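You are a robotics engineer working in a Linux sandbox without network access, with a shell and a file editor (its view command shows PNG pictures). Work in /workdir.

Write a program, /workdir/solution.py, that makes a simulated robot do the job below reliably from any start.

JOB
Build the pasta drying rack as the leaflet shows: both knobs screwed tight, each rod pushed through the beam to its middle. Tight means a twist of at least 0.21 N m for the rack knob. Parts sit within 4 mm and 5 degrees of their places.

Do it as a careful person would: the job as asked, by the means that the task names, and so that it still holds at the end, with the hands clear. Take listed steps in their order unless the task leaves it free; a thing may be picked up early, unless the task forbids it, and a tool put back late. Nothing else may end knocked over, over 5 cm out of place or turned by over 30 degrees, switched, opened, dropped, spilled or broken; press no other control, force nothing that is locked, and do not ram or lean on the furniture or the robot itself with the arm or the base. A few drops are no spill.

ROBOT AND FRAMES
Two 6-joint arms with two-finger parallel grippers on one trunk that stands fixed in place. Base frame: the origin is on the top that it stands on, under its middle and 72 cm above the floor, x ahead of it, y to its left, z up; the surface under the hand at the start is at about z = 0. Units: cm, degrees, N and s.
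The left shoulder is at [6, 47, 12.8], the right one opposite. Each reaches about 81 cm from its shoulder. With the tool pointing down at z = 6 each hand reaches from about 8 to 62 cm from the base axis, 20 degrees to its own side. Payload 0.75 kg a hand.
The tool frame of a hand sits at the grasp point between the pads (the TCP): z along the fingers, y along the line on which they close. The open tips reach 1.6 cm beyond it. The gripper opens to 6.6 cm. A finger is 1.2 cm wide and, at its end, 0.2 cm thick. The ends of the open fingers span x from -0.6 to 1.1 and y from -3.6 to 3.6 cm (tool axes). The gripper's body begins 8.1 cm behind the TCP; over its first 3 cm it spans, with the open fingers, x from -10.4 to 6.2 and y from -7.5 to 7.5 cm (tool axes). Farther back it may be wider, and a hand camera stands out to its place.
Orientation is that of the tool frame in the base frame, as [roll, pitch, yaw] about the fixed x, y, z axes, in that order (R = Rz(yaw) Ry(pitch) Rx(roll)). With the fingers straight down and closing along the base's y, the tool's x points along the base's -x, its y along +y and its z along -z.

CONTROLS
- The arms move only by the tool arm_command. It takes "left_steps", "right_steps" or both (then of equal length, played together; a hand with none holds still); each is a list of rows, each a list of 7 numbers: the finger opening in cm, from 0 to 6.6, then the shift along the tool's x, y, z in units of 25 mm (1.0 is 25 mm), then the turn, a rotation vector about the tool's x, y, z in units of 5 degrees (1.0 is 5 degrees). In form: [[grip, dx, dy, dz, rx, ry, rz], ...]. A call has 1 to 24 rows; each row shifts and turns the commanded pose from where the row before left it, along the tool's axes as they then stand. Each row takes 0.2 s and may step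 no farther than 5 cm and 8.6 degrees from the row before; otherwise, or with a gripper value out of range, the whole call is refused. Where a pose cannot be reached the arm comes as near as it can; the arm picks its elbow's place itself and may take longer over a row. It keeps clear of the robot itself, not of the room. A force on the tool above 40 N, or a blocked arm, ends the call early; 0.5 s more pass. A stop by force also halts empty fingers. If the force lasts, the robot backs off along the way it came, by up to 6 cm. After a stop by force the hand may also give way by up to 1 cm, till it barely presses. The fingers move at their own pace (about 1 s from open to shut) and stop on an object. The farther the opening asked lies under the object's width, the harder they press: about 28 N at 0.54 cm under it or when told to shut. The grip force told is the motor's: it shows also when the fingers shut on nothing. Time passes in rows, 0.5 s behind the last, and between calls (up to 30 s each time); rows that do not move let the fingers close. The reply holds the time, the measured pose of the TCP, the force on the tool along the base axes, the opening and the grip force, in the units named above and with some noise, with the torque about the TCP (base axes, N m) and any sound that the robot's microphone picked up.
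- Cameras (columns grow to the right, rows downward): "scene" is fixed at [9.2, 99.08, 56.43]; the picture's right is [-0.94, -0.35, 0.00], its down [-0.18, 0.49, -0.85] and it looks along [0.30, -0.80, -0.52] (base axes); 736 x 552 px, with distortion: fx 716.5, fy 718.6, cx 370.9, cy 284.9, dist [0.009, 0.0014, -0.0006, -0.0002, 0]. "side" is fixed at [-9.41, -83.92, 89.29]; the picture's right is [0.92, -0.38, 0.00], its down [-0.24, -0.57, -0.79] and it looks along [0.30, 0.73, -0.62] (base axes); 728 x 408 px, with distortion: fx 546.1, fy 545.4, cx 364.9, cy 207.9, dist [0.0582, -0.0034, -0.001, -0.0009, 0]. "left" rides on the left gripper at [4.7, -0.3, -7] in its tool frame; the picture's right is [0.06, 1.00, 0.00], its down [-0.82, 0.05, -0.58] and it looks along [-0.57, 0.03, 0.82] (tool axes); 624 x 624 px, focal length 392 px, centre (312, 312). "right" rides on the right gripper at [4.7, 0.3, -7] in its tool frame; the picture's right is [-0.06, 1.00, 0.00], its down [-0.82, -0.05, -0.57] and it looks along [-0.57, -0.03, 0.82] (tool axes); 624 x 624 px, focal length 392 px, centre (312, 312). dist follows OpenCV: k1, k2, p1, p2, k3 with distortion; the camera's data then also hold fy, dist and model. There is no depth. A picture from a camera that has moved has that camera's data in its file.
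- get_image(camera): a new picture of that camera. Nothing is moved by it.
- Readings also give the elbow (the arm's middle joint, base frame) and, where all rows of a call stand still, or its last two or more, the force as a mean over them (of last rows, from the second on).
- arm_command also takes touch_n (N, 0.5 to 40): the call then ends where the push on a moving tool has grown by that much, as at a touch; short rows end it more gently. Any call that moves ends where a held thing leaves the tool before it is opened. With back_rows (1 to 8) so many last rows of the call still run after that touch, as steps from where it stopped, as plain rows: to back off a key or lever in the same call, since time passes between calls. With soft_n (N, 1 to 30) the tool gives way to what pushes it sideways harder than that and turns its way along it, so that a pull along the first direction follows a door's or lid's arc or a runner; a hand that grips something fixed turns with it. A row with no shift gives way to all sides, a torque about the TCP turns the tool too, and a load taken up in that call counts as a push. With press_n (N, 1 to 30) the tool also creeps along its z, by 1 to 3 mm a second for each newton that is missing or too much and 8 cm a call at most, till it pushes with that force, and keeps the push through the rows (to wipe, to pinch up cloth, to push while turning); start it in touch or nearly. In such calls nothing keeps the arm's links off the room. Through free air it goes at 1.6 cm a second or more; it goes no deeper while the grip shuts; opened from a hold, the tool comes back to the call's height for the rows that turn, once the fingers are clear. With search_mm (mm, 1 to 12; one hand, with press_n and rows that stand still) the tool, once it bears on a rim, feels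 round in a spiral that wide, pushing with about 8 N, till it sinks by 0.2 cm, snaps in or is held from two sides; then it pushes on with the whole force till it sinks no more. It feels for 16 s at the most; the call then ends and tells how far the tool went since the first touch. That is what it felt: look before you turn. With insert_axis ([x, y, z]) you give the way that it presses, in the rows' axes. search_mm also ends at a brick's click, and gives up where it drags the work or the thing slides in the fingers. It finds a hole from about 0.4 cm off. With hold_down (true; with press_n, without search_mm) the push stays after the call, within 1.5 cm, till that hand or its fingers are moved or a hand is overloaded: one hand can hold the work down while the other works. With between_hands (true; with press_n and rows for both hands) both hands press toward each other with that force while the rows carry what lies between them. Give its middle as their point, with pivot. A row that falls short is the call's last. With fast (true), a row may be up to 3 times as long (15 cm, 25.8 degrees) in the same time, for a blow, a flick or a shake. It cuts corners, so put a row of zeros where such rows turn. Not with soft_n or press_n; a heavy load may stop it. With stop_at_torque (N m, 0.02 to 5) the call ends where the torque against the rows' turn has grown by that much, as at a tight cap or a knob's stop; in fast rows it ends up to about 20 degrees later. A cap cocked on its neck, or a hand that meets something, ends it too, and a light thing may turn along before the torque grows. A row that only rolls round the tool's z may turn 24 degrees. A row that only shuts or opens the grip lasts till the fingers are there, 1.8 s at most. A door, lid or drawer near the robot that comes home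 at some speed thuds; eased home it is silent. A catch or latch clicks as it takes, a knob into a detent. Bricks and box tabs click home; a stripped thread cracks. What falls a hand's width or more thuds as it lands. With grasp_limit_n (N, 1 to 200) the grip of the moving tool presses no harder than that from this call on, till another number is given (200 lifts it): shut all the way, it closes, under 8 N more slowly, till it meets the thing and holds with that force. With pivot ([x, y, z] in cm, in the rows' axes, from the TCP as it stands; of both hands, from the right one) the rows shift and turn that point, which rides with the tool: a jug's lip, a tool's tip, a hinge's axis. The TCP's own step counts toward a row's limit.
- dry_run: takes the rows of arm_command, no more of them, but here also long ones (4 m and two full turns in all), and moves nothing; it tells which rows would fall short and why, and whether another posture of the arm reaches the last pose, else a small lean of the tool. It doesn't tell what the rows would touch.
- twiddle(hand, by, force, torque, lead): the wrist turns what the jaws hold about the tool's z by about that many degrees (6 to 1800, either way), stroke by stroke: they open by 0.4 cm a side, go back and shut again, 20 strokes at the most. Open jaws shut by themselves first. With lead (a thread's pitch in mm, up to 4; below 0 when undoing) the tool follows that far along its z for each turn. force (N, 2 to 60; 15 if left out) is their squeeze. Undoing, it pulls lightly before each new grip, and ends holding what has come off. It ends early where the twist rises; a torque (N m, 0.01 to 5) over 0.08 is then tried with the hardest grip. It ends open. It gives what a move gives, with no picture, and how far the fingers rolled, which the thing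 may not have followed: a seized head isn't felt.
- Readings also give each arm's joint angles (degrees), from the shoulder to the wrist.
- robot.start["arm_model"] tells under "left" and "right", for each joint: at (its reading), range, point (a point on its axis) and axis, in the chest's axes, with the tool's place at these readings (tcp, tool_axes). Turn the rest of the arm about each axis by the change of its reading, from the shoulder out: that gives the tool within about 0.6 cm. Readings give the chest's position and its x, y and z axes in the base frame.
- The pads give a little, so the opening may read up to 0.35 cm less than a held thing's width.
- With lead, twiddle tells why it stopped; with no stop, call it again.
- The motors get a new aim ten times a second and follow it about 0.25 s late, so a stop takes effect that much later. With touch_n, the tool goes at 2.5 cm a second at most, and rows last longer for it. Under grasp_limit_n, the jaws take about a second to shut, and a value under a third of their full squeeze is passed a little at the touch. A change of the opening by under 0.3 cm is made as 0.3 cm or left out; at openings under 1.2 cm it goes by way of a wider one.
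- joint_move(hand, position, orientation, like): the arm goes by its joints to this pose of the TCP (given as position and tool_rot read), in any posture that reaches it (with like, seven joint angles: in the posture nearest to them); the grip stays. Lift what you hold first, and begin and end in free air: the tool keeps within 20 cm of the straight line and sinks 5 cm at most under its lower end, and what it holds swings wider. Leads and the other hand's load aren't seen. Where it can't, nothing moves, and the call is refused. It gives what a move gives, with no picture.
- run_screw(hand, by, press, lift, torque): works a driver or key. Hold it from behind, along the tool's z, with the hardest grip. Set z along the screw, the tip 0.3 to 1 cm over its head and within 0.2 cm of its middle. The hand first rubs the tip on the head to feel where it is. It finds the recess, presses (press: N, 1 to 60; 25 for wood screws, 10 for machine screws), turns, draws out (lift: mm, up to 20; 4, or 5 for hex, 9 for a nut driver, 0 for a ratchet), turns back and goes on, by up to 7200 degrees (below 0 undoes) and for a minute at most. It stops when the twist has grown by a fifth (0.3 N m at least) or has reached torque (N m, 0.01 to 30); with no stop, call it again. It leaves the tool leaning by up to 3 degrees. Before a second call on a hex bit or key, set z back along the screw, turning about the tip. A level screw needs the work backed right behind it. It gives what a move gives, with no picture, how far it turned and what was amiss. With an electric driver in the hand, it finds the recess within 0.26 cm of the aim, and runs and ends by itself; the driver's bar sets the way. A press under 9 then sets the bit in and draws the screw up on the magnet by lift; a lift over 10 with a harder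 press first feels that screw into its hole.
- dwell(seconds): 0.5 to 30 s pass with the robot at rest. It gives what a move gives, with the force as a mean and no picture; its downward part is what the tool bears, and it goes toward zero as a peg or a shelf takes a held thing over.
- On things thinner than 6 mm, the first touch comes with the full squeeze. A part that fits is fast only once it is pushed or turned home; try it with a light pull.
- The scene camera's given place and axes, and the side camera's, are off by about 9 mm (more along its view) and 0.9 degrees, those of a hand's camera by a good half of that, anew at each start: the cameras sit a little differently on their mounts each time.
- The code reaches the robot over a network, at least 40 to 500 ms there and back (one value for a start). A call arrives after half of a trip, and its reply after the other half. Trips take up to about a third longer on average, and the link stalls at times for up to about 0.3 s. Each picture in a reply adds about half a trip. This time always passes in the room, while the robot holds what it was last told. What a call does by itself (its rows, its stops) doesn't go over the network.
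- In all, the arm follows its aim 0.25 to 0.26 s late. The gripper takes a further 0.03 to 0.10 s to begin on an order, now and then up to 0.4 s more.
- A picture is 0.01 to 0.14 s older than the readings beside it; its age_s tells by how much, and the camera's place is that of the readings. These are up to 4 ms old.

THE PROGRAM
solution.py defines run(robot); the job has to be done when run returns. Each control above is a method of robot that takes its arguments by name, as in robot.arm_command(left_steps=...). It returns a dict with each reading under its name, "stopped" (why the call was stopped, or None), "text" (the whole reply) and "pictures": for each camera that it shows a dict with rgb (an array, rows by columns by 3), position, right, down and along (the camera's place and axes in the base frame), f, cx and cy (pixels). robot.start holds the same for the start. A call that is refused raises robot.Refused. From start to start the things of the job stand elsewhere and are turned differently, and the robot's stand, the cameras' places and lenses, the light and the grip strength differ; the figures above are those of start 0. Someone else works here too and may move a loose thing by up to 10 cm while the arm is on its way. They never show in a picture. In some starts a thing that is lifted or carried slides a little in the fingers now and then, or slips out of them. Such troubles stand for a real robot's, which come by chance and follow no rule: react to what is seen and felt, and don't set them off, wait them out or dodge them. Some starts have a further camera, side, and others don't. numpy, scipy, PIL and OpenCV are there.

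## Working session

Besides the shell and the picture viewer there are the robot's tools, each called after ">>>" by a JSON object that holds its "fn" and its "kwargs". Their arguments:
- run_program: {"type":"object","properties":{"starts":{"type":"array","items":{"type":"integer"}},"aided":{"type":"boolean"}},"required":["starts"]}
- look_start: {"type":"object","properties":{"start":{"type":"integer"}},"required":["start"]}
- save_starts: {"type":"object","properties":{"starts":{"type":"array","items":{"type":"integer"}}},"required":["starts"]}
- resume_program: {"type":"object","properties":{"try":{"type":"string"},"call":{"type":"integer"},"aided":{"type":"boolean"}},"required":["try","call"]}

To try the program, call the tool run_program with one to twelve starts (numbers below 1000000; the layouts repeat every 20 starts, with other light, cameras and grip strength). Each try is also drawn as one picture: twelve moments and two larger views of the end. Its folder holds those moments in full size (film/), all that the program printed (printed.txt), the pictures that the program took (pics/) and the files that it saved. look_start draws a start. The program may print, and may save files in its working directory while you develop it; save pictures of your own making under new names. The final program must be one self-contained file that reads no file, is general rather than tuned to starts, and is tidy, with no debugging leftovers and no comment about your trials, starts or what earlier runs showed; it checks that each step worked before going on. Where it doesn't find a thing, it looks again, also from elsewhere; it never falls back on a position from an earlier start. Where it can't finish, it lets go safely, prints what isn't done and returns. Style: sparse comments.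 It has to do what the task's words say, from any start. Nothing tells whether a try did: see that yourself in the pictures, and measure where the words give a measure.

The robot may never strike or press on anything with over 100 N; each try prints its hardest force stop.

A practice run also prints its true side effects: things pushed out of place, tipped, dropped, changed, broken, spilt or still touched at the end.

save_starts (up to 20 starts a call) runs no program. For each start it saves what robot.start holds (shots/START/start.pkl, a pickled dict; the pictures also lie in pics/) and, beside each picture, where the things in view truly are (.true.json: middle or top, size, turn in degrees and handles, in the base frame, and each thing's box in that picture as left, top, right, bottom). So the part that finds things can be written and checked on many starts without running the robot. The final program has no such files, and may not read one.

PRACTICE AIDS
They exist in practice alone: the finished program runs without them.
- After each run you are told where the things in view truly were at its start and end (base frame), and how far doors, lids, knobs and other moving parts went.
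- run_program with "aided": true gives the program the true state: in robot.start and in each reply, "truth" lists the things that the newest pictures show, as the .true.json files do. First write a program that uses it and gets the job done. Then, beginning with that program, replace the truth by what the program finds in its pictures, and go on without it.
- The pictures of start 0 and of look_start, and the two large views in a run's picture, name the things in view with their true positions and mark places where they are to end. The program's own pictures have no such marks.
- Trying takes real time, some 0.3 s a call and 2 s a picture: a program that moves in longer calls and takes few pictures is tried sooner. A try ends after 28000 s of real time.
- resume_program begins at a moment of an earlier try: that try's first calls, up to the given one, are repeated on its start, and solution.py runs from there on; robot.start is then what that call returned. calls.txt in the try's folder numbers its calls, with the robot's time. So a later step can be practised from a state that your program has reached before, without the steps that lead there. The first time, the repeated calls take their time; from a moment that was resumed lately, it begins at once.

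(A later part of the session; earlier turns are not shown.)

```bash
cd /workdir; cat src/e_cell.py
```

```text
# The cell: both arms, the room, and what every step needs

NEAR, WIDE = (8, 5, 3, 3), (20, 12, 8, 5, 3, 3)
HOMES = {"left": pose(DOWN, (24, 56, 30)), "right": pose(DOWN, (26, -26, 24))}
COUNTS = {"knob": 2, "beam": 1, "post": 2, "rod": 7}
OPENINGS = {"post": 4.2, "beam": 5.0, "knob": 5.0, "rod": 2.8}
WIDTHS = {"post": 2.13, "beam": 2.75, "knob": 2.87, "rod": 0.9}
SURVEY = [[(40, 50), (20, 50), (20, 22), (42, 20)], [(36, -4), (28, -22)]]
LYING, FALLEN = (1, 1, 0.05, 0.1, 0.1, 5), (1, 1, 1, 5, 5, 5)


def on_table(part, spread=LYING):
    if spread is FALLEN and part.kind != "knob":
        return spread_about(lengthwise(part.spine[-1] - part.spine[0], part.pose[:3, 3]), part, (1, 1, 1, 2, 5, 5))
    return spread_about(shift(part.pose[:3, 3]), part, spread)


def in_fingers(part):
    return spread_about(part.holder.tool @ shift(Z), part, (0.4, 0.15, 0.4, 0.3, 4, 0.6))


def squared(part):
    """A held part's place once the pads have centred it and lie flat on it."""
    M = part.place
    if part.kind in ("rod", "knob"):
        k = 0 if part.kind == "rod" else 2
        M = pose(swing(DOWN[:, k], M[:3, k] * -np.sign(M[k, k])) @ DOWN, M[:3, 3])
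    across = M[:3, np.argmax(np.abs(M[1, :3]))]
    M = about(Z, swing(across, Y * np.sign(across[1]))) @ M
    return shift(-M[1, 3] * Y) @ M


def lengthwise(axis, origin):
    """A frame with its x along the axis and its y level."""
    level = rot(heading(axis) * Z)
    return pose(swing(level[:, 0], axis) @ level, origin)


def grasps(arm, part):
    """Tool poses for taking a part, the best first."""
    M = part.pose
    if part.kind == "post":
        for lean, skew in itertools.product((36, 28, 18), (0, 4, -4, 7, -7, 10, -10)):
            frame = lengthwise(M[:3, 2], apply(M, -4 * Z) + Z * (1 + abs(skew) / 50))
            yield frame @ pose(rot(skew / 2 * Z) @ rot(skew * X) @ rot(lean * Y) @ rot(180 * Z) @ DOWN)
    elif part.kind == "beam":
        for lean in (20, 12, 4):
            yield lengthwise(-M[:3, 1], M[:3, 3] + 0.7 * Z) @ pose(rot(-lean * Y) @ DOWN)
    elif part.kind == "knob":
        outward = heading(M[:3, 3] - arm.shoulder)
        for yaw in sorted(range(-180, 180, 20), key=abs):
            yield pose(rot((outward + yaw) * Z) @ DOWN, M[:3, 3] + 1.1 * Z)
    else:
        along, lean, side = (-3.5, 12, -1) if arm.name == "left" else (6.5, 0, 1)
        away = M[:3, 0] * np.sign(M[0, 0])
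        depths = (0.6, 0.9, 1.15, 1.35)[:3 + part.astray * (not part.holder)]
        for axis, roll, depth in itertools.product((away, -away), (0, 10, -10, 20, -20, 30, -30, -40), depths):
            R = rot(side * roll * X) @ rot(-lean * Y) @ DOWN
            yield lengthwise(axis, M[:3, 3]) @ pose(R, along * X) @ shift(-depth * Z)


def makeshift_grasps(arm, part):
    """Tool poses that serve only for moving a long part to a better place."""
    axis, depths = unit(part.spine[-1] - part.spine[0]), (0.7, 1.1, 1.35) if part.kind == "rod" else (0.8, 1.4)
    rolls = (0, 20, -20, 35, -35) if part.kind == "rod" else (0,)
    for along, side, lean, roll, depth in itertools.product((0, 3, -3, 6, -6, 9, -9), (1, -1), (0, 20, -20), rolls, depths):
        yield lengthwise(side * axis, part.pose[:3, 3]) @ pose(rot(roll * X) @ rot(lean * Y) @ DOWN, along * X) @ shift(-depth * Z)


class Cell:
    def __init__(self, robot):
        self.robot, self.reading = robot, robot.start
        self.arms = self.left, self.right = Arm(self, "left"), Arm(self, "right")
        self.room, self.base, self.spots = Room(self.arms), None, {}

    def call(self, name, **arguments):
        self.reading = getattr(self.robot, name)(**arguments)
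        for arm in self.arms:
            arm.refresh()
        return self.reading

    def picture(self, camera):
        return self.robot.get_image(camera=camera)["pictures"][camera]

    def check_hold(self, arm):
        for part in self.room.load(arm):
            if arm.width < WIDTHS.get(part.kind, 2) - 0.5:
                part.hand_to(None)
                note("  SLIP", part.kind, "t", self.reading["t"], part.pose[:3, 3])
                raise Trouble(f"the {part.kind} slipped out of the {arm.name} hand")

    def loose(self, kind):
        return [part for part in self.room.parts if part.kind == kind and not part.holder]

    def missing(self):
        return sum(COUNTS.values()) - sum(part is not self.base and not part.ghost for part in self.room.parts)

    def parked(self, arm):
        return norm((arm.tool - HOMES[arm.name])[:3, 3]) < 3

    def park(self, arm):
        if not self.parked(arm):
            self.room.travel(arm, HOMES[arm.name])

    def look_from(self, arm, tool, opening=None):
        arm.jaws(arm.grip if opening is None else opening)
        self.room.travel(arm, tool)
        self.call("dwell", seconds=0.5)
        return arm.look()

    def look_at(self, arm, target, distance, direction, stray=50):
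        return self.look_from(arm, self.room.vantage(arm, target, distance, direction, stray))

    def fit(self, views, spreads, others=None, **options):
        for view in views:
            view.pose = view.tool @ view.arm.mount
        return Fit(views, spreads, others or self.room.parts, **options)

    def align(self, views, spreads, **options):
        """A fit after which the pictures keep the camera places that it found."""
        fit = self.fit(views, spreads, **options)
        for view in views:
            view.tool = view.pose @ inv(view.arm.mount)
        return fit

    def best_fit(self, views, part, spread, places, enough=1.0, searches=(NEAR,), others=None):
        """Fits a part from each of several starting places, till one is good enough; keeps the best."""
        results = []
        for part.place, reaches in itertools.product(places, searches):
            fit = self.fit(views, {part: spread}, others, reaches=reaches)
            if fit.share(part) > enough:
                return fit
            results.append((fit, part.place))
        fit, part.place = max(results, key=lambda result: result[0].tally[part][0] * result[0].share(part))
        return fit

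    def sight_base(self, view):
        """Where the camera stood relative to the base, with the weights of that measurement."""
        start = view.pose
        bases = [self.base] * bool(self.base) + list(candidates([view], "base", [], 1.3, most=1))
        for k, base in itertools.product(range(10), bases):
            view.pose = start @ twist(self.room.random.normal(size=6) * [0.3, 0.3, 1.5, 0.5, 0.5, 0.5] * (k > 1))
            fit = Fit([view], {base: FIXED, view: (2, 2, 1.5, 4, 4, 4)}, reaches=((10, 6, 3, 3), WIDE)[k % 2])
            if fit.share(base) > 0.87 and fit.doubt(view)[3:].max() < 1.6 and np.sum(fit.matched[base][:, 13] == SOCKET) > 8:
                self.base = self.base or base
                covariance = 2 * fit.covariance[view] + np.diag(np.square([0.01] * 3 + [0.02] * 3))
                return view, inv(base.pose) @ view.pose, np.linalg.cholesky(inv(covariance)).T
        note("  no sight", view.arm.name)
        return None

    def calibrate(self):
        """Both arms look at the base from postures far apart."""
        room, sightings, self.base = self.room, [], None
        room.fixtures["clutter"] = (shift(30, 0, 0), np.array([40, 90, 7]))
        self.park(self.right)
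        for arm in self.arms:
            seen, direction = [], -Z + 0.5 * Y * (arm is self.right)
            for k in range(20):
                if not seen:
                    target = self.base.pose[:3, 3] if self.base else np.array([33, (22, 8, 36)[k % 3], 0])
                    tool = room.vantage(arm, target, 40 - k % 8, rot(8 * (k % 4) * (-1) ** k * Y) @ direction)
                else:
                    target = apply(self.base.pose, (-4 if arm is self.right else (-4, 4)[k % 2]) * Y)
                    postures = np.array([q for q, along in room.viewpoints(arm, target, (33, 26, 29)[k % 3], direction, 55)
                                         if angle(along, -Z) < 52 and room.clearance(arm, q) > 4]).reshape(-1, 6)
                    if not len(postures):
                        continue
                    novelty = norm((postures[:, None] - seen) * [1.5, 1.5, 1.5, 1, 1, 0.4], axis=-1).min(1)
                    tool = arm.tool_at(postures[np.argsort(novelty)[len(novelty) * 9 // 10]])
                sighting = self.sight_base(self.look_from(arm, tool))
                if sighting:
                    sightings.append(sighting)
                    seen.append(arm.joints)
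                    misses = calibrate(self.arms, sightings, self.base)
                    arm.calibrated = len(seen) > 2
                if len(seen) == (8 if arm is self.left else 6):
                    break
            else:
                raise Trouble(f"the {arm.name} camera does not make out the base")
            note(arm.name, misses.round(1), arm.bias, np.median(arm.casts, 0))
            self.park(arm)
            if np.sum(misses > 8) > 1:
                raise Trouble("the pictures of the base do not agree")
        room.parts = [self.base]

    def find(self, views, kind, fallen):
        """Adds the missing parts of a kind that the pictures show best."""
        missing, found = COUNTS[kind] - sum(part.kind == kind for part in self.room.parts), []
        levels = LEVELS[kind][:bool(missing) * (3 if fallen else 1)]
        for part in (part for level in levels for part in candidates(views, kind, self.room.parts, level, *(0.25, 5) * fallen)):
            fit = self.best_fit(views, part, on_table(part, FALLEN if fallen else LYING), [part.place], 0.85, (NEAR, WIDE)[:1 + fallen])
            if fallen: note("  try", kind, fit.share(part), fit.doubt(part)[:3], part.spine[[0, -1]].ravel())
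            if fit.share(part) > 0.68 - 0.08 * fallen and part.spine[:, 2].min() > part.half.min() - 0.4 and not part.ghost:
                found.append((fit.share(part) * min(fit.tally[part][0] / 100, 1), part))
            if not fallen and sum(share > 0.85 for share, _ in found) > missing:
                break
        for share, part in sorted(found, key=lambda entry: -entry[0]):
            if missing and not any(box_distance(*other.box, np.c_[part.spine, [0.2] * 5])[1:-1].max() < 0 for other in self.room.parts):
                if kind == "post" and stud_evidence(views, part, self.room.parts) < 0:
                    part.pose = part.pose @ pose(rot(180 * X))
                self.room.parts.append(part)
                missing -= 1
                note("  found", kind, share, part.pose[:3, 3])

    def survey(self):
        """Finds all loose parts anew. While one is missing, the places where it may be stuck are kept clear of."""
        room, views = self.room, []
        room.fixtures["clutter"] = (shift(30, 0, 0), np.array([40, 90, 7]))
        for stray in (0, 6, 10):
            for arm, targets in zip(self.arms, SURVEY):
                arm.jaws(6.6)
                for target in targets + stray * room.random.uniform(-1, 1, (len(targets), 2)):
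                    views.append(self.look_at(arm, np.r_[target, 0], 42 - stray, -Z, 25 + 3 * stray))
                self.park(arm)
            ghosts = [part for part in room.parts if part.ghost]
            self.find_base(views)
            room.parts = [part for part in room.parts if part is self.base or part.holder]
            for fallen, kind in itertools.product((False, True)[:1 + bool(self.spots)], COUNTS):
                self.find(views, kind, fallen)
            if not self.missing():
                break
            room.parts += ghosts
        del room.fixtures["clutter"]

    def find_base(self, views):
        base, before = self.base, self.base.pose
        guesses = [guess.pose for guess in candidates(views, "base", [], 1.3, most=3)]
        nearby = [before @ twist(x) for x in self.room.random.normal(size=(30, 6)) * [1.5, 1.5, 0, 0, 0, 7]]
        others = [part for part in self.room.parts if part.holder]
        fit = self.best_fit(views, base, on_table(base), [before] + guesses + nearby, 0.75, (WIDE,), others)
        note("  base", fit.share(base), untwist(inv(before) @ base.pose))
        if fit.share(base) < 0.55:
            base.pose = before
            raise Trouble("the base is not to be seen")

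    def locate(self, views, part, spread, least=0.55):
        before = part.place
        fit = self.best_fit(views, part, on_table(part, spread), [before], 0.75, (NEAR, WIDE))
        note("  locate", part.kind, fit.share(part), len(fit.matched[part]), untwist(inv(before) @ part.place), fit.doubt(part)[:3].max())
        if fit.share(part) < least:
            part.place = before
        return bool(fit.share(part) >= least)

    def find_stud(self, arm, post, views):
        for end in (1, -1, 0):
            evidence = stud_evidence(views, post, self.room.parts)
            note("  stud", evidence)
            if abs(evidence) > 0.2:
                post.pose = post.pose @ pose(rot(180 * X * (evidence < 0)))
                return
            views.append(self.look_at(arm, apply(post.pose, 12 * end * Z), 24, -Z))
        raise Trouble("cannot tell the post's ends apart")

    def grasp_for(self, arm, part, choices=grasps):
        for grasp in choices(arm, part):
            way = [grasp @ shift(-back * Z) for back in (5, 3, 1.5, 0)]
            if self.room.fits(arm, way + [shift(6 * Z) @ grasp], 0.1, OPENINGS[part.kind], [part]):
                return grasp
        return None

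    def approach(self, arm, part, choices):
        """Brings the open hand near a part, measuring it on the way; gives the grasp."""
        spread = (0.6, 0.6, 0.6, 2, 2, 2) if part.holder else LYING
        arm.jaws(6.6)
        views = [self.look_at(arm, part.spine, 28, -Z)]
        seen = self.locate(views, part, spread)
        if seen and part.kind == "post":
            self.find_stud(arm, part, views)
        for least in (0.75, 0.5) * seen:
            grasp, before = self.grasp_for(arm, part, choices), part.pose
            if grasp is None:
                raise Trouble(f"there is no room to take the {part.kind}")
            views.append(self.look_from(arm, grasp @ shift(-5 * Z), OPENINGS[part.kind]))
            if self.locate(views[-1:], part, np.minimum(spread, (0.2, 0.2, 0.2, 0.5, 0.5, 0.5)), least):
                return part.pose @ inv(before) @ grasp
            self.locate(views, part, FALLEN, 0.7)
        raise Trouble(f"the {part.kind} is not where it was")

    def pick(self, arm, part, choices=grasps):
        """Takes a part from where it lies, or from the other hand."""
        giver, grasp = part.holder, self.approach(arm, part, choices)
        arm.move(grasp @ shift(-0.6 * Z), 0.8)
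        arm.move(grasp, 0.3, rest=1)
        arm.settle(grasp, within=0.2, tries=2)
        note("  grasp off", untwist(inv(grasp) @ arm.tool), "t", self.reading["t"])
        if norm((arm.tool - grasp)[:3, 3]) < 0.45:
            arm.jaws(0)
        if abs(arm.width - WIDTHS[part.kind]) > 0.3:
            raise Trouble(f"missed the {part.kind}")
        if giver:
            self.let_go(part, arm)
        part.hand_to(arm)
        part.place = squared(part)
        if giver:
            self.park(giver)
        else:
            arm.move(shift(6 * Z) @ arm.tool)

    def in_hand(self, part, view):
        """Measures how a held part sits between the pads."""
        M = part.place = squared(part)
        places = [about(Z, rot(pitch * Y)) @ M for pitch in (0, 5, -5, 10, -10, 16, -16, 23, -23)]
        fit = self.best_fit([view], part, in_fingers(part), places, 0.8, (NEAR, WIDE))
        note("  in hand", part.kind, fit.share(part), len(fit.matched[part]), untwist(inv(M) @ part.place))
        if fit.share(part) < 0.55:
            part.place = M
            raise Trouble(f"cannot see how the {part.kind} sits in the hand")

    def let_go(self, part, holder):
        arm = part.holder
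        part.hand_to(holder)
        arm.jaws(OPENINGS.get(part.kind, OPENINGS["post"]))
        arm.withdraw()

    def put_down(self, part):
        """Lays a held part on one of the spots where the parts were first found."""
        arm, room, spots = part.holder, self.room, self.spots[part.kind]
        if part.kind == "rod":
            spots = spots + [lengthwise(spot[:3, 2], (*spot[:2, 3], 0.5)) for spot in self.spots["post"]]
        yaws = {"post": [0], "knob": range(0, 360, 30)}.get(part.kind, (0, 180))
        rolls = (0, 20, -20, 40, -40) if part.kind == "rod" else [0]
        spots = [spot @ pose(rot(yaw * Z) @ rot(roll * X)) for roll in rolls for spot in spots for yaw in yaws]
        boxes = [other.box for other in room.parts if other is not part]
        for gap, lift, stray in ((0.6, 0.1, 0), (0.6, 0.5, 0), (0.3, 0.5, 1.5), (0.3, 1.2, 3), (-9, 2.5, 3)):
            for spot in spots * (1 + 20 * bool(stray) // len(spots)):
                spot = shift(*room.random.normal(size=2) * stray, lift) @ spot
                tool, balls = spot @ inv(part.place), moved(spot, part_balls(part))
                if (min(box_distance(*box, balls).min() for box in boxes) > gap and
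                        room.fits(arm, [shift(5 * Z) @ tool, tool, tool @ shift(-3 * Z)], 0.05, OPENINGS[part.kind], [part])):
                    room.travel(arm, shift(5 * Z) @ tool)
                    arm.move(tool, 0.5, free=False)
                    self.let_go(part, None)
                    part.pose = shift(-lift * Z) @ spot
                    return
        raise Trouble(f"there is no room to lay the {part.kind} down")

    def back_off(self):
        """Empties the hands and takes them off the work."""
        if self.base:
            self.base.hand_to(None)
        for arm in self.arms:
            if not self.room.load(arm):
                arm.jaws(max(arm.grip, min(arm.width + 1.8, 6.6)))
                if self.room.clearance(arm, arm.joints) < 1:
                    arm.withdraw()
        for arm in self.arms[::-1]:
            for part in self.room.load(arm):
                self.put_down(part)
            self.park(arm)
```

```bash
cd /workdir; cat src/d_arm.py src/d_planning.py
```

```text
# Arms

SAG = np.array([0, 0.58, 0.45, 1.4, 0.6, 0])


class Arm:
    """One arm. Its poses are true ones: the readings corrected by the joints' biases, found by calibration."""

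    def __init__(self, cell, name):
        self.cell, self.name = cell, name
        start = cell.reading
        model, picture = start["arm_model"][name], start["pictures"][name]
        self.used = [0, 1, 3, 4, 5, 6]
        shoulder, elbow, wrist = np.array(model["point"])[[1, 3, 5]]
        self.shoulder = shoulder + start["chest position"]
        self.lengths = norm([elbow - shoulder, wrist - elbow, model["tcp"] - wrist], axis=1)
        self.signs = np.array([model["axis"][0][2], 1, 1] * 2).round()
        self.signs[5] = self.signs[0]
        self.limits = np.array(model["range"])[self.used]
        upper = rot(-Z * self.signs[0] * model["at"][0]) @ (elbow - shoulder)
        self.crook = np.degrees(np.arctan2(upper[0], upper[2])) - model["at"][1]
        self.bias, self.offset, self.calibrated, self.casts = np.zeros(6), np.zeros(3), False, []
        self.refresh()
        self.grip, self.command, self.adrift, self.blocked = min(6.6, self.width), self.tool, True, False
        axes = square(np.column_stack([picture["right"], picture["down"], picture["along"]]))
        self.mount = self.given_mount = inv(self.tool) @ pose(axes, picture["position"])
        # A joint comes to rest off its aim by its sag, less its frictional play along the way it moved.
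        # Both grow with the weight on it; lag holds what is left of the two, learnt from each move.
        self.lag = np.tile([0, 0.17], (6, 1))
        self.lag_doubt = np.tile(np.diag([0.3, 0.1]) ** 2, (6, 1, 1))

    def refresh(self):
        """Takes in the readings; joint angles and tool pose together are finer than either."""
        read = {key: self.cell.reading[f"{self.name}_{key}"]
                for key in ("joint angles", "tool_rot", "position", "width", "force", "wrist_torque")}
        q = np.array(read["joint angles"])[self.used] * self.signs
        told = pose(Rotation.from_euler("xyz", read["tool_rot"], degrees=True).as_matrix(), read["position"])
        misses = np.array([untwist(M) for M in inv(told) @ self.tool_at(q + np.eye(7, 6, -1) * 0.1, 0)]) * np.repeat([4, 1], 3)
        slopes = (misses[1:] - misses[0]) / 0.1
        self.read_joints = q - np.linalg.solve(slopes @ slopes.T + np.eye(6), slopes @ misses[0])
        self.joints = self.read_joints + self.bias
        self.tool = self.tool_at(self.joints)
        self.width, self.force, self.torque = read["width"], norm(read["force"]), self.tool[:3, 2] @ read["wrist_torque"]

    @property
    def pose(self):
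        return self.tool

    def links(self, q, offset=None):
        """Elbow, wrist and tool pose, for one posture or an array of them."""
        q = np.moveaxis(np.asarray(q, float), -1, 0)
        plane = spin(2, q[0])
        elbow = self.shoulder + (self.offset if offset is None else offset)
        elbow = elbow + self.lengths[0] * (plane @ spin(1, q[1] + self.crook))[..., 2]
        fore = plane @ spin(1, q[1] + q[2])
        wrist = elbow + self.lengths[1] * fore[..., 2]
        tool = np.zeros(wrist.shape[:-1] + (4, 4))
        tool[..., :3, :3] = fore @ spin(2, q[3]) @ spin(1, q[4]) @ spin(2, q[5])
        tool[..., :3, 3] = wrist + self.lengths[2] * tool[..., :3, 2]
        tool[..., 3, 3] = 1
        return elbow, wrist, tool

    def tool_at(self, q, offset=None):
        return self.links(q, offset)[2]

    def posture(self, tool, slack=0):
        """The joint angles for a tool pose, elbow up and wrist bent; None where it is out of reach."""
        upper, fore, hand = self.lengths
        wrist = tool[:3, 3] - hand * tool[:3, 2] - self.shoulder - self.offset
        far = norm(wrist)
        if not 12 < far < upper + fore - 0.02:
            return None
        lean = angle(Z, wrist) - np.degrees(np.arccos((upper ** 2 + far ** 2 - fore ** 2) / (2 * upper * far)))
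        bend = 180 - np.degrees(np.arccos((upper ** 2 + fore ** 2 - far ** 2) / (2 * upper * fore)))
        R = (spin(2, heading(wrist)) @ spin(1, lean + bend)).T @ tool[:3, :3]
        q = np.array([heading(wrist), lean - self.crook, bend + self.crook,
                      heading(R[:, 2]), angle(Z, R[:, 2]), heading([-R[2, 0], R[2, 1]])])
        return q if self.slack(q) > slack else None

    def slack(self, q):
        """Degrees to spare before a joint limit, a straight or folded arm, or a wrist over the shoulder."""
        outreach = self.lengths[:2] @ np.sin(np.radians([q[1] + self.crook, q[1] + q[2]]))
        q = q - self.bias
        return min(np.min(q - self.limits[:, 0]) - 3, np.min(self.limits[:, 1] - q) - 3,
                   q[4] - 14, q[2] - self.crook - 12, 157 - q[2], 2 * outreach - 10)

    def burden(self, q):
        """The arm's weight on each joint, in units of a 30 cm lever."""
        elbow, _, tool = self.links(q[..., None, :] + np.eye(7, 6, -1))
        height = (tool @ [0, 0, -10, 1])[..., 2] + elbow[..., 2] / 2
        return np.degrees(height[..., :1] - height[..., 1:]) / 30

    def look(self):
        picture = self.cell.picture(self.name)
        if len(self.casts) < 9:
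            self.casts.append(colour_cast(picture["rgb"]))
        return View(self, picture)

    def send(self, rows, **options):
        for first in range(0, len(rows), 24):
            steps, began = np.round(rows[first:first + 24], 5), self.cell.reading["t"]
            reply = self.cell.call("arm_command", **{self.name + "_steps": steps.tolist()}, **options)
            for row in steps:
                self.command = self.command @ twist(row[1:] * np.repeat([2.5, 5], 3))
            measured = self.tool_at(self.read_joints, 0)
            cut_short = reply["t"] - began < 0.2 * len(steps) + 0.35 or norm((measured - self.command)[:3, 3]) > 4
            self.blocked = bool(reply["stopped"]) or self.force > 24
            if reply["stopped"] or cut_short:
                note("  stop", self.name, cut_short, reply["t"] - began, len(steps), (measured - self.command)[:3, 3])
                self.command, self.adrift = measured, True
            self.cell.check_hold(self)
            if self.blocked or cut_short:
                return True
        return False

    def anchor(self, lift=0):
        """Rows count from the commanded pose, which a stop leaves unknown: this sets it anew."""
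        aim = shift(lift * Z) @ self.tool_at(self.read_joints - SAG * self.burden(self.joints), 0)
        with contextlib.suppress(self.cell.robot.Refused):
            self.cell.call("joint_move", hand=self.name, position=aim[:3, 3].tolist(),
                           orientation=Rotation.from_matrix(aim[:3, :3]).as_euler("xyz", degrees=True).tolist(),
                           like=self.cell.reading[self.name + "_joint angles"])
            self.command, self.adrift, self.lag[:, 0] = aim, False, 0
        note("  anchor", self.name, not self.adrift, untwist(inv(aim) @ self.tool_at(self.read_joints, 0)))

    def drive(self, path, free=True, rest=0):
        """Through these postures, one a row, with the joints' sag and play allowed for."""
        before, burden = self.joints, self.burden(path)
        way = np.tanh(np.diff([before, *path], axis=0) * len(path) / 0.04)
        sag, play = SAG * burden, 0.3 * np.abs(burden)
        aims = path - self.bias - sag - self.lag[:, 0] + way * (play + self.lag[:, 1])
        rows, last = [], self.command
        for goal in self.tool_at(aims, 0):
            x = untwist(inv(last) @ goal)
            count = int(max(norm(x[:3]) / 4.9, norm(x[3:]) / 8.5)) + 1
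            for after in [blend(last, goal, (k + 1) / count) for k in range(count)]:
                rows.append([self.grip, *untwist(inv(last) @ after) / np.repeat([2.5, 5], 3)])
                last = after
        stopped = self.send(rows + [[self.grip] + [0] * 6] * rest)
        self.lag_doubt += np.diag(np.square([0.04, 0.01] + np.array([0.01, 0.002]) * min(np.abs(self.joints - before).max(), 25)))
        if free and not stopped:
            went = self.joints - ([before] * 5 + list(path))[-6]
            ways = np.where(np.abs(went) > 0.05, np.sign(went), way[-1].round())
            self.learn_lag(self.read_joints - aims[-1] - sag[-1] + ways * play[-1], ways)
        return stopped

    def learn_lag(self, offsets, ways):
        for j in np.flatnonzero(ways):
            slope, doubt = np.array([1, -ways[j]]), self.lag_doubt[j]
            gain = doubt @ slope / (slope @ doubt @ slope + 0.08 ** 2)
            self.lag[j] += gain * np.clip(offsets[j] - slope @ self.lag[j], -1, 1)
            doubt -= np.outer(gain, slope @ doubt)
        self.lag[:, 1] = np.clip(self.lag[:, 1], 0, 0.6)
        self.adrift |= np.abs(self.lag[:, 0]).max() > 1.2

    def line(self, goal, speed):
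        x = untwist(inv(self.tool) @ goal)
        count = int(max(norm(x[:3]) / speed, norm(x[3:]) / (3 * speed))) + 1
        return [blend(self.tool, goal, (k + 1) / count) for k in range(count)]

    def trace(self, tools, free=True, rest=0):
        """Through these poses. A way meant to be free is taken back if something blocks it."""
        path = [self.posture(tool, -7) for tool in tools]
        if any(q is None for q in path) or np.abs(np.diff([self.joints] + path, axis=0)).max() > 60:
            raise Trouble(f"the {self.name} arm cannot reach {tools[-1][:3, 3].round()}")
        before = self.joints
        blocked = self.drive(np.array(path), free, rest)
        if blocked and free:
            note("  blocked", self.force, untwist(inv(tools[-1]) @ self.tool))
            self.drive(np.linspace(self.joints, before, 6)[1:], False)
            raise Trouble(f"something blocks the {self.name} hand")
        return blocked

    def move(self, goal, speed=1.5, **options):
        """Straight to a pose, by at most speed cm a row."""
        return self.trace(self.line(goal, speed), **options)

    def withdraw(self):
        """Back along the fingers, as far as the reach allows."""
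        tools = list(itertools.takewhile(lambda tool: self.posture(tool, -3) is not None, self.line(self.tool @ shift(-5 * Z), 0.9)))
        if tools:
            self.trace(tools, False)

    def follow(self, path):
        """Along straight lines in joint space."""
        postures = []
        for a, b in zip([self.joints] + path, path):
            ends = self.tool_at(np.linspace(a, b, 9))
            count = int(max(np.abs(b - a).max() / 6, norm(np.diff(ends[:, :3, 3], axis=0), axis=1).sum() / 3)) + 2
            s = np.arange(1, count + 1) / count
            postures += list(a + np.outer(s - 0.1 * np.sin(2 * np.pi * s), b - a))
        return self.drive(np.array(postures))

    def settle(self, goal, point=(0, 0, 0), within=0.08, tries=6):
        """Nudges the hand till a point of the tool's frame is where it would be at the goal."""
        for _ in range(tries):
            if norm(apply(goal, point) - apply(self.tool, point)) < within and norm(untwist(inv(goal) @ self.tool)[3:]) < 0.5:
                return True
            self.trace(self.line(goal, 0.5), rest=2)
        return False

    def roll(self, degrees, step, rest=0, **options):
        count = int(np.ceil(abs(degrees) / step))
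        return self.send([[self.grip, 0, 0, 0, 0, 0, degrees / count / 5]] * count + [[self.grip] + [0] * 6] * rest, **options)

    def jaws(self, opening, squeeze=200):
        if opening != self.grip:
            self.grip = opening
            self.send([[opening, 0, 0, 0, 0, 0, 0]], grasp_limit_n=squeeze)
            self.lag_doubt[:, 0, 0] += 0.1 ** 2


def calibrate(arms, sightings, base):
    """Joint biases, camera mounts and the base's place, from where the cameras stood relative to the base."""
    start = base.pose
    spreads = np.r_[20, 20, 40, ([1, 0.6, 0.6, 3, 3, 4] + [0.5, 0.5, 0.8, 0.6, 0.6, 0.6] + [0.1] * 3) * len(arms)]

    def unpack(x):
        return dict(zip(arms, x[3:].reshape(-1, 15))), start @ twist([x[0], x[1], 0, 0, 0, x[2]])

    def residuals(x):
        own, place = unpack(x)
        out = [x / spreads]
        for view, seen, whiten in sightings:
            a = own[view.arm]
            camera = view.arm.tool_at(view.joints + a[:6], a[12:]) @ view.arm.given_mount @ twist(a[6:12])
            out.append(whiten @ untwist(inv(place @ seen) @ camera))
        return np.concatenate(out)

    x = np.concatenate([np.zeros(3)] + [np.r_[arm.bias, untwist(inv(arm.given_mount) @ arm.mount), arm.offset] for arm in arms])
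    for _ in range(6):
        r = residuals(x)
        misses = norm(r[len(x):].reshape(-1, 6), axis=1)
        weight = np.r_[np.ones(len(x)), np.repeat(1 / np.hypot(1, misses / 4), 6)]
        slopes = np.array([residuals(x + step) - r for step in np.eye(len(x)) * 1e-3]).T / 1e-3
        x -= np.linalg.lstsq(slopes * weight[:, None], r * weight)[0]
    own, base.pose = unpack(x)
    for arm, a in own.items():
        arm.bias, arm.mount, arm.offset = a[:6], arm.given_mount @ twist(a[6:12]), a[12:]
        arm.refresh()
    return misses


# Keeping clear. Arms and loads are balls (x, y, z, radius); everything else is boxes.

FINGER_BALLS = np.array([[0.0, 0.1, 1.35, 0.25], [0.6, 0.1, 1.35, 0.25], [-0.2, 0.4, 0.3, 0.4], [0.7, 0.4, 0.3, 0.4],
                         [-0.5, 0.9, -1.3, 0.8], [0.7, 0.9, -1.3, 0.8], [-0.9, 1.6, -3.3, 1.3], [0.8, 1.6, -3.3, 1.3],
                         [-0.9, 2.0, -5.3, 1.5], [0.8, 2.0, -5.3, 1.5]])
HAND_BALLS = np.array([[0, y, -7.4, 1.9] for y in (-6, -3, 0, 3, 6)] +
                      [[0, 0, -10.5, 3.7], [0, 0, -14, 3.4], [0, 0, -17, 3.3],
                       [-8.2, 0, -11.6, 3.1], [-4.8, 0, -11.6, 2.2], [5.0, 0, -7.8, 1.6]])


def box_distance(M, half, balls):
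    d = np.abs(apply(inv(M), balls[..., :3])) - half
    return norm(np.maximum(d, 0), axis=-1) + np.minimum(d.max(-1), 0) - balls[..., 3]


def ball_distance(a, b):
    return (norm(a[..., :, None, :3] - b[..., None, :, :3], axis=-1) - a[..., :, None, 3] - b[..., None, :, 3]).min((-1, -2))


def part_balls(part):
    k = np.argmax(part.half)
    radius = np.sort(part.half)[1] * (1.0 if part.kind in ("rod", "knob") else 1.3)
    reach = part.half[k] - radius
    along = np.linspace(-reach, reach + STUD_LENGTH * (part.kind == "post"), int(reach) + 1)
    return np.c_[np.outer(along, np.eye(3)[k]), np.full(len(along), radius)]


def moved(M, balls):
    centres = np.einsum("...ij,nj->...ni", M[..., :3, :3], balls[:, :3]) + M[..., None, :3, 3]
    return np.concatenate([centres, np.broadcast_to(balls[:, 3:], centres.shape[:-1] + (1,))], -1)


def hand_balls(opening):
    finger = FINGER_BALLS + [0, opening / 2, 0, 0]
    return np.vstack([finger, finger * [1, -1, 1, 1], HAND_BALLS])


def link_balls(a, b):
    centres = a[..., None, :] + np.linspace(0, 1, 7)[:, None] * (b - a)[..., None, :]
    return np.concatenate([centres, np.full(centres.shape[:-1] + (1,), 3.4)], -1)


class Room:
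    """What is known to stand on the table, and ways for the arms between it."""

    def __init__(self, arms):
        self.arms, self.parts, self.fixtures = arms, [], {}
        self.random = np.random.default_rng(0)
        self.fixtures["mast"] = (shift(-2, 0, 30), np.array([6, 4.5, 30]))
        self.set_bounds(47, 100, -18)
        self.feet = np.array([[*arm.shoulder[:2], z, 8.7] for arm in arms for z in (2, 6, 10)])

    def set_bounds(self, back, left, right):
        """The leaflet leans behind the parts, and other things stand to their right."""
        self.fixtures["leaflet"] = (pose(rot(-45 * Y), (back, left - 100, 0)) @ shift(-30 * Z), np.array([60, 100, 30]))
        self.fixtures["others"] = (shift(45, right - 40, 0), np.array([27, 40, 11]))

    def load(self, arm):
        return [part for part in self.parts if part.holder is arm]

    def balls(self, arm, q, opening=None, skip=()):
        elbow, wrist, tool = arm.links(q)
        hand = [hand_balls(arm.width if opening is None else opening)]
        hand += [moved(part.place, part_balls(part)) for part in self.load(arm) if part not in skip]
        return moved(tool, np.vstack(hand)), link_balls(elbow, wrist), link_balls(arm.shoulder + 0 * elbow, elbow)

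    def clearance(self, arm, q, opening=None, skip=()):
        """The least gap around the arm and its load, for one posture or an array of them."""
        hand, fore, upper = self.balls(arm, q, opening, skip)
        body = np.concatenate([hand, fore], -2)
        boxes = [box for name, box in self.fixtures.items() if name not in skip]
        boxes += [part.box for part in self.parts if part.holder not in self.arms and part not in skip]
        gaps = [box_distance(M, half, body).min(-1) for M, half in boxes]
        gaps += [ball_distance(hand, upper), ball_distance(hand, self.feet), (body[..., 2] - body[..., 3]).min(-1)]
        for other in self.arms:
            if other is not arm and other not in skip:
                gaps.append(ball_distance(body, np.vstack(self.balls(other, other.joints, None, skip))) - 1)
        return np.min(gaps, 0)

    def route(self, arm, goal, skip=(), margin=2.5):
        """Postures that lead to the goal in straight, clear legs."""
        start = arm.joints
        ends = [(q, self.clearance(arm, q, skip=skip)) for q in (start, goal)]

        def clear(a, b):
            qs = np.linspace(a, b, int(np.abs(b - a).max() / 2) + 2)
            need = np.min([gap - 0.3 + 0.1 * np.abs(qs - q).max(1) for q, gap in ends], 0)
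            return np.all(self.clearance(arm, qs, skip=skip) > np.minimum(need, margin))

        if clear(start, goal):
            return [goal]
        trees, best = [[[start]], [[goal]]], []
        for k in range(900):
            spread = np.array([1, 1, 1, 1.5, 1.2, 1.5]) * min(10 + k / 5, 40)
            via = start + self.random.random() * (goal - start) + self.random.normal(size=6) * spread
            if arm.slack(via) < 3 or self.clearance(arm, via, skip=skip) < margin:
                continue
            legs = [next((path + [via] for path in sorted(tree, key=lambda p: norm(p[-1] - via) + 30 * len(p))[:3]
                          if clear(path[-1], via)), None) for tree in trees]
            if all(legs):
                best.append(legs[0] + legs[1][-2::-1])
                if len(best) == 5:
                    break
            else:
                for tree, leg in zip(trees, legs):
                    tree += [leg] if leg else []
        if not best:
            raise Trouble(f"no clear way for the {arm.name} arm")
        return min(best, key=lambda path: norm(np.diff(path, axis=0), axis=1).sum())[1:]

    def fits(self, arm, tools, gap, opening=None, skip=()):
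        """Whether the arm can go through these poses, which lie close together."""
        path = []
        for tool in tools:
            path.append(arm.posture(tool))
            if path[-1] is None or np.abs(path[-1] - path[-2:][0]).max() > 35:
                return False
        return self.clearance(arm, np.array(path), opening, skip).min() > gap

    def travel(self, arm, tool, skip=()):
        goal = arm.posture(tool, -3)
        for lift in (0, 0, 5) if goal is not None else ():
            if arm.adrift and (lift or self.clearance(arm, arm.joints) > 1):
                arm.anchor(lift)
            if not arm.follow(self.route(arm, goal, skip)) and norm((arm.tool - tool)[:3, 3]) < 2.5:
                return
            arm.adrift = True
            if arm.blocked:
                break
        raise Trouble(f"the {arm.name} arm did not get to {tool[:3, 3].round()}")

    def viewpoints(self, arm, target, distance, direction, stray):
        """Postures, with their lines of sight, in which the camera sees the target past the fingers."""
        sight = rot(-17 * Y) @ Z
        for k in range(300):
            along = rot(self.random.normal(size=3) * stray * k / 580) @ unit(np.asarray(direction, float))
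            R = rot(along * self.random.uniform(-180, 180)) @ swing(sight, along)
            q = arm.posture(pose(R, target - distance * along - R @ arm.mount[:3, 3]), 7)
            if q is not None:
                yield q, along

    def vantage(self, arm, points, distance, direction, stray=50):
        """A tool pose from which the camera looks about that way, with as many of the points in sight as can be."""
        points = np.reshape(points, (-1, 3))

        def cost(option):
            seen = apply(inv(arm.tool_at(option[0]) @ arm.mount), points)
            right, down = seen[:, :2].T / seen[:, 2]
            hidden = (np.maximum(np.abs(right), np.abs(down)) > 0.74) | (down > -0.27) & (np.abs(right) > 0.27)
            return angle(option[1], direction) + 0.06 * norm(option[0] - arm.joints) + 50 * hidden.mean()

        for q, _ in sorted(self.viewpoints(arm, points.mean(0), distance, direction, stray), key=cost):
            if self.clearance(arm, q) > 3:
                return arm.tool_at(q)
        raise Trouble(f"the {arm.name} camera finds no place to look from")
```

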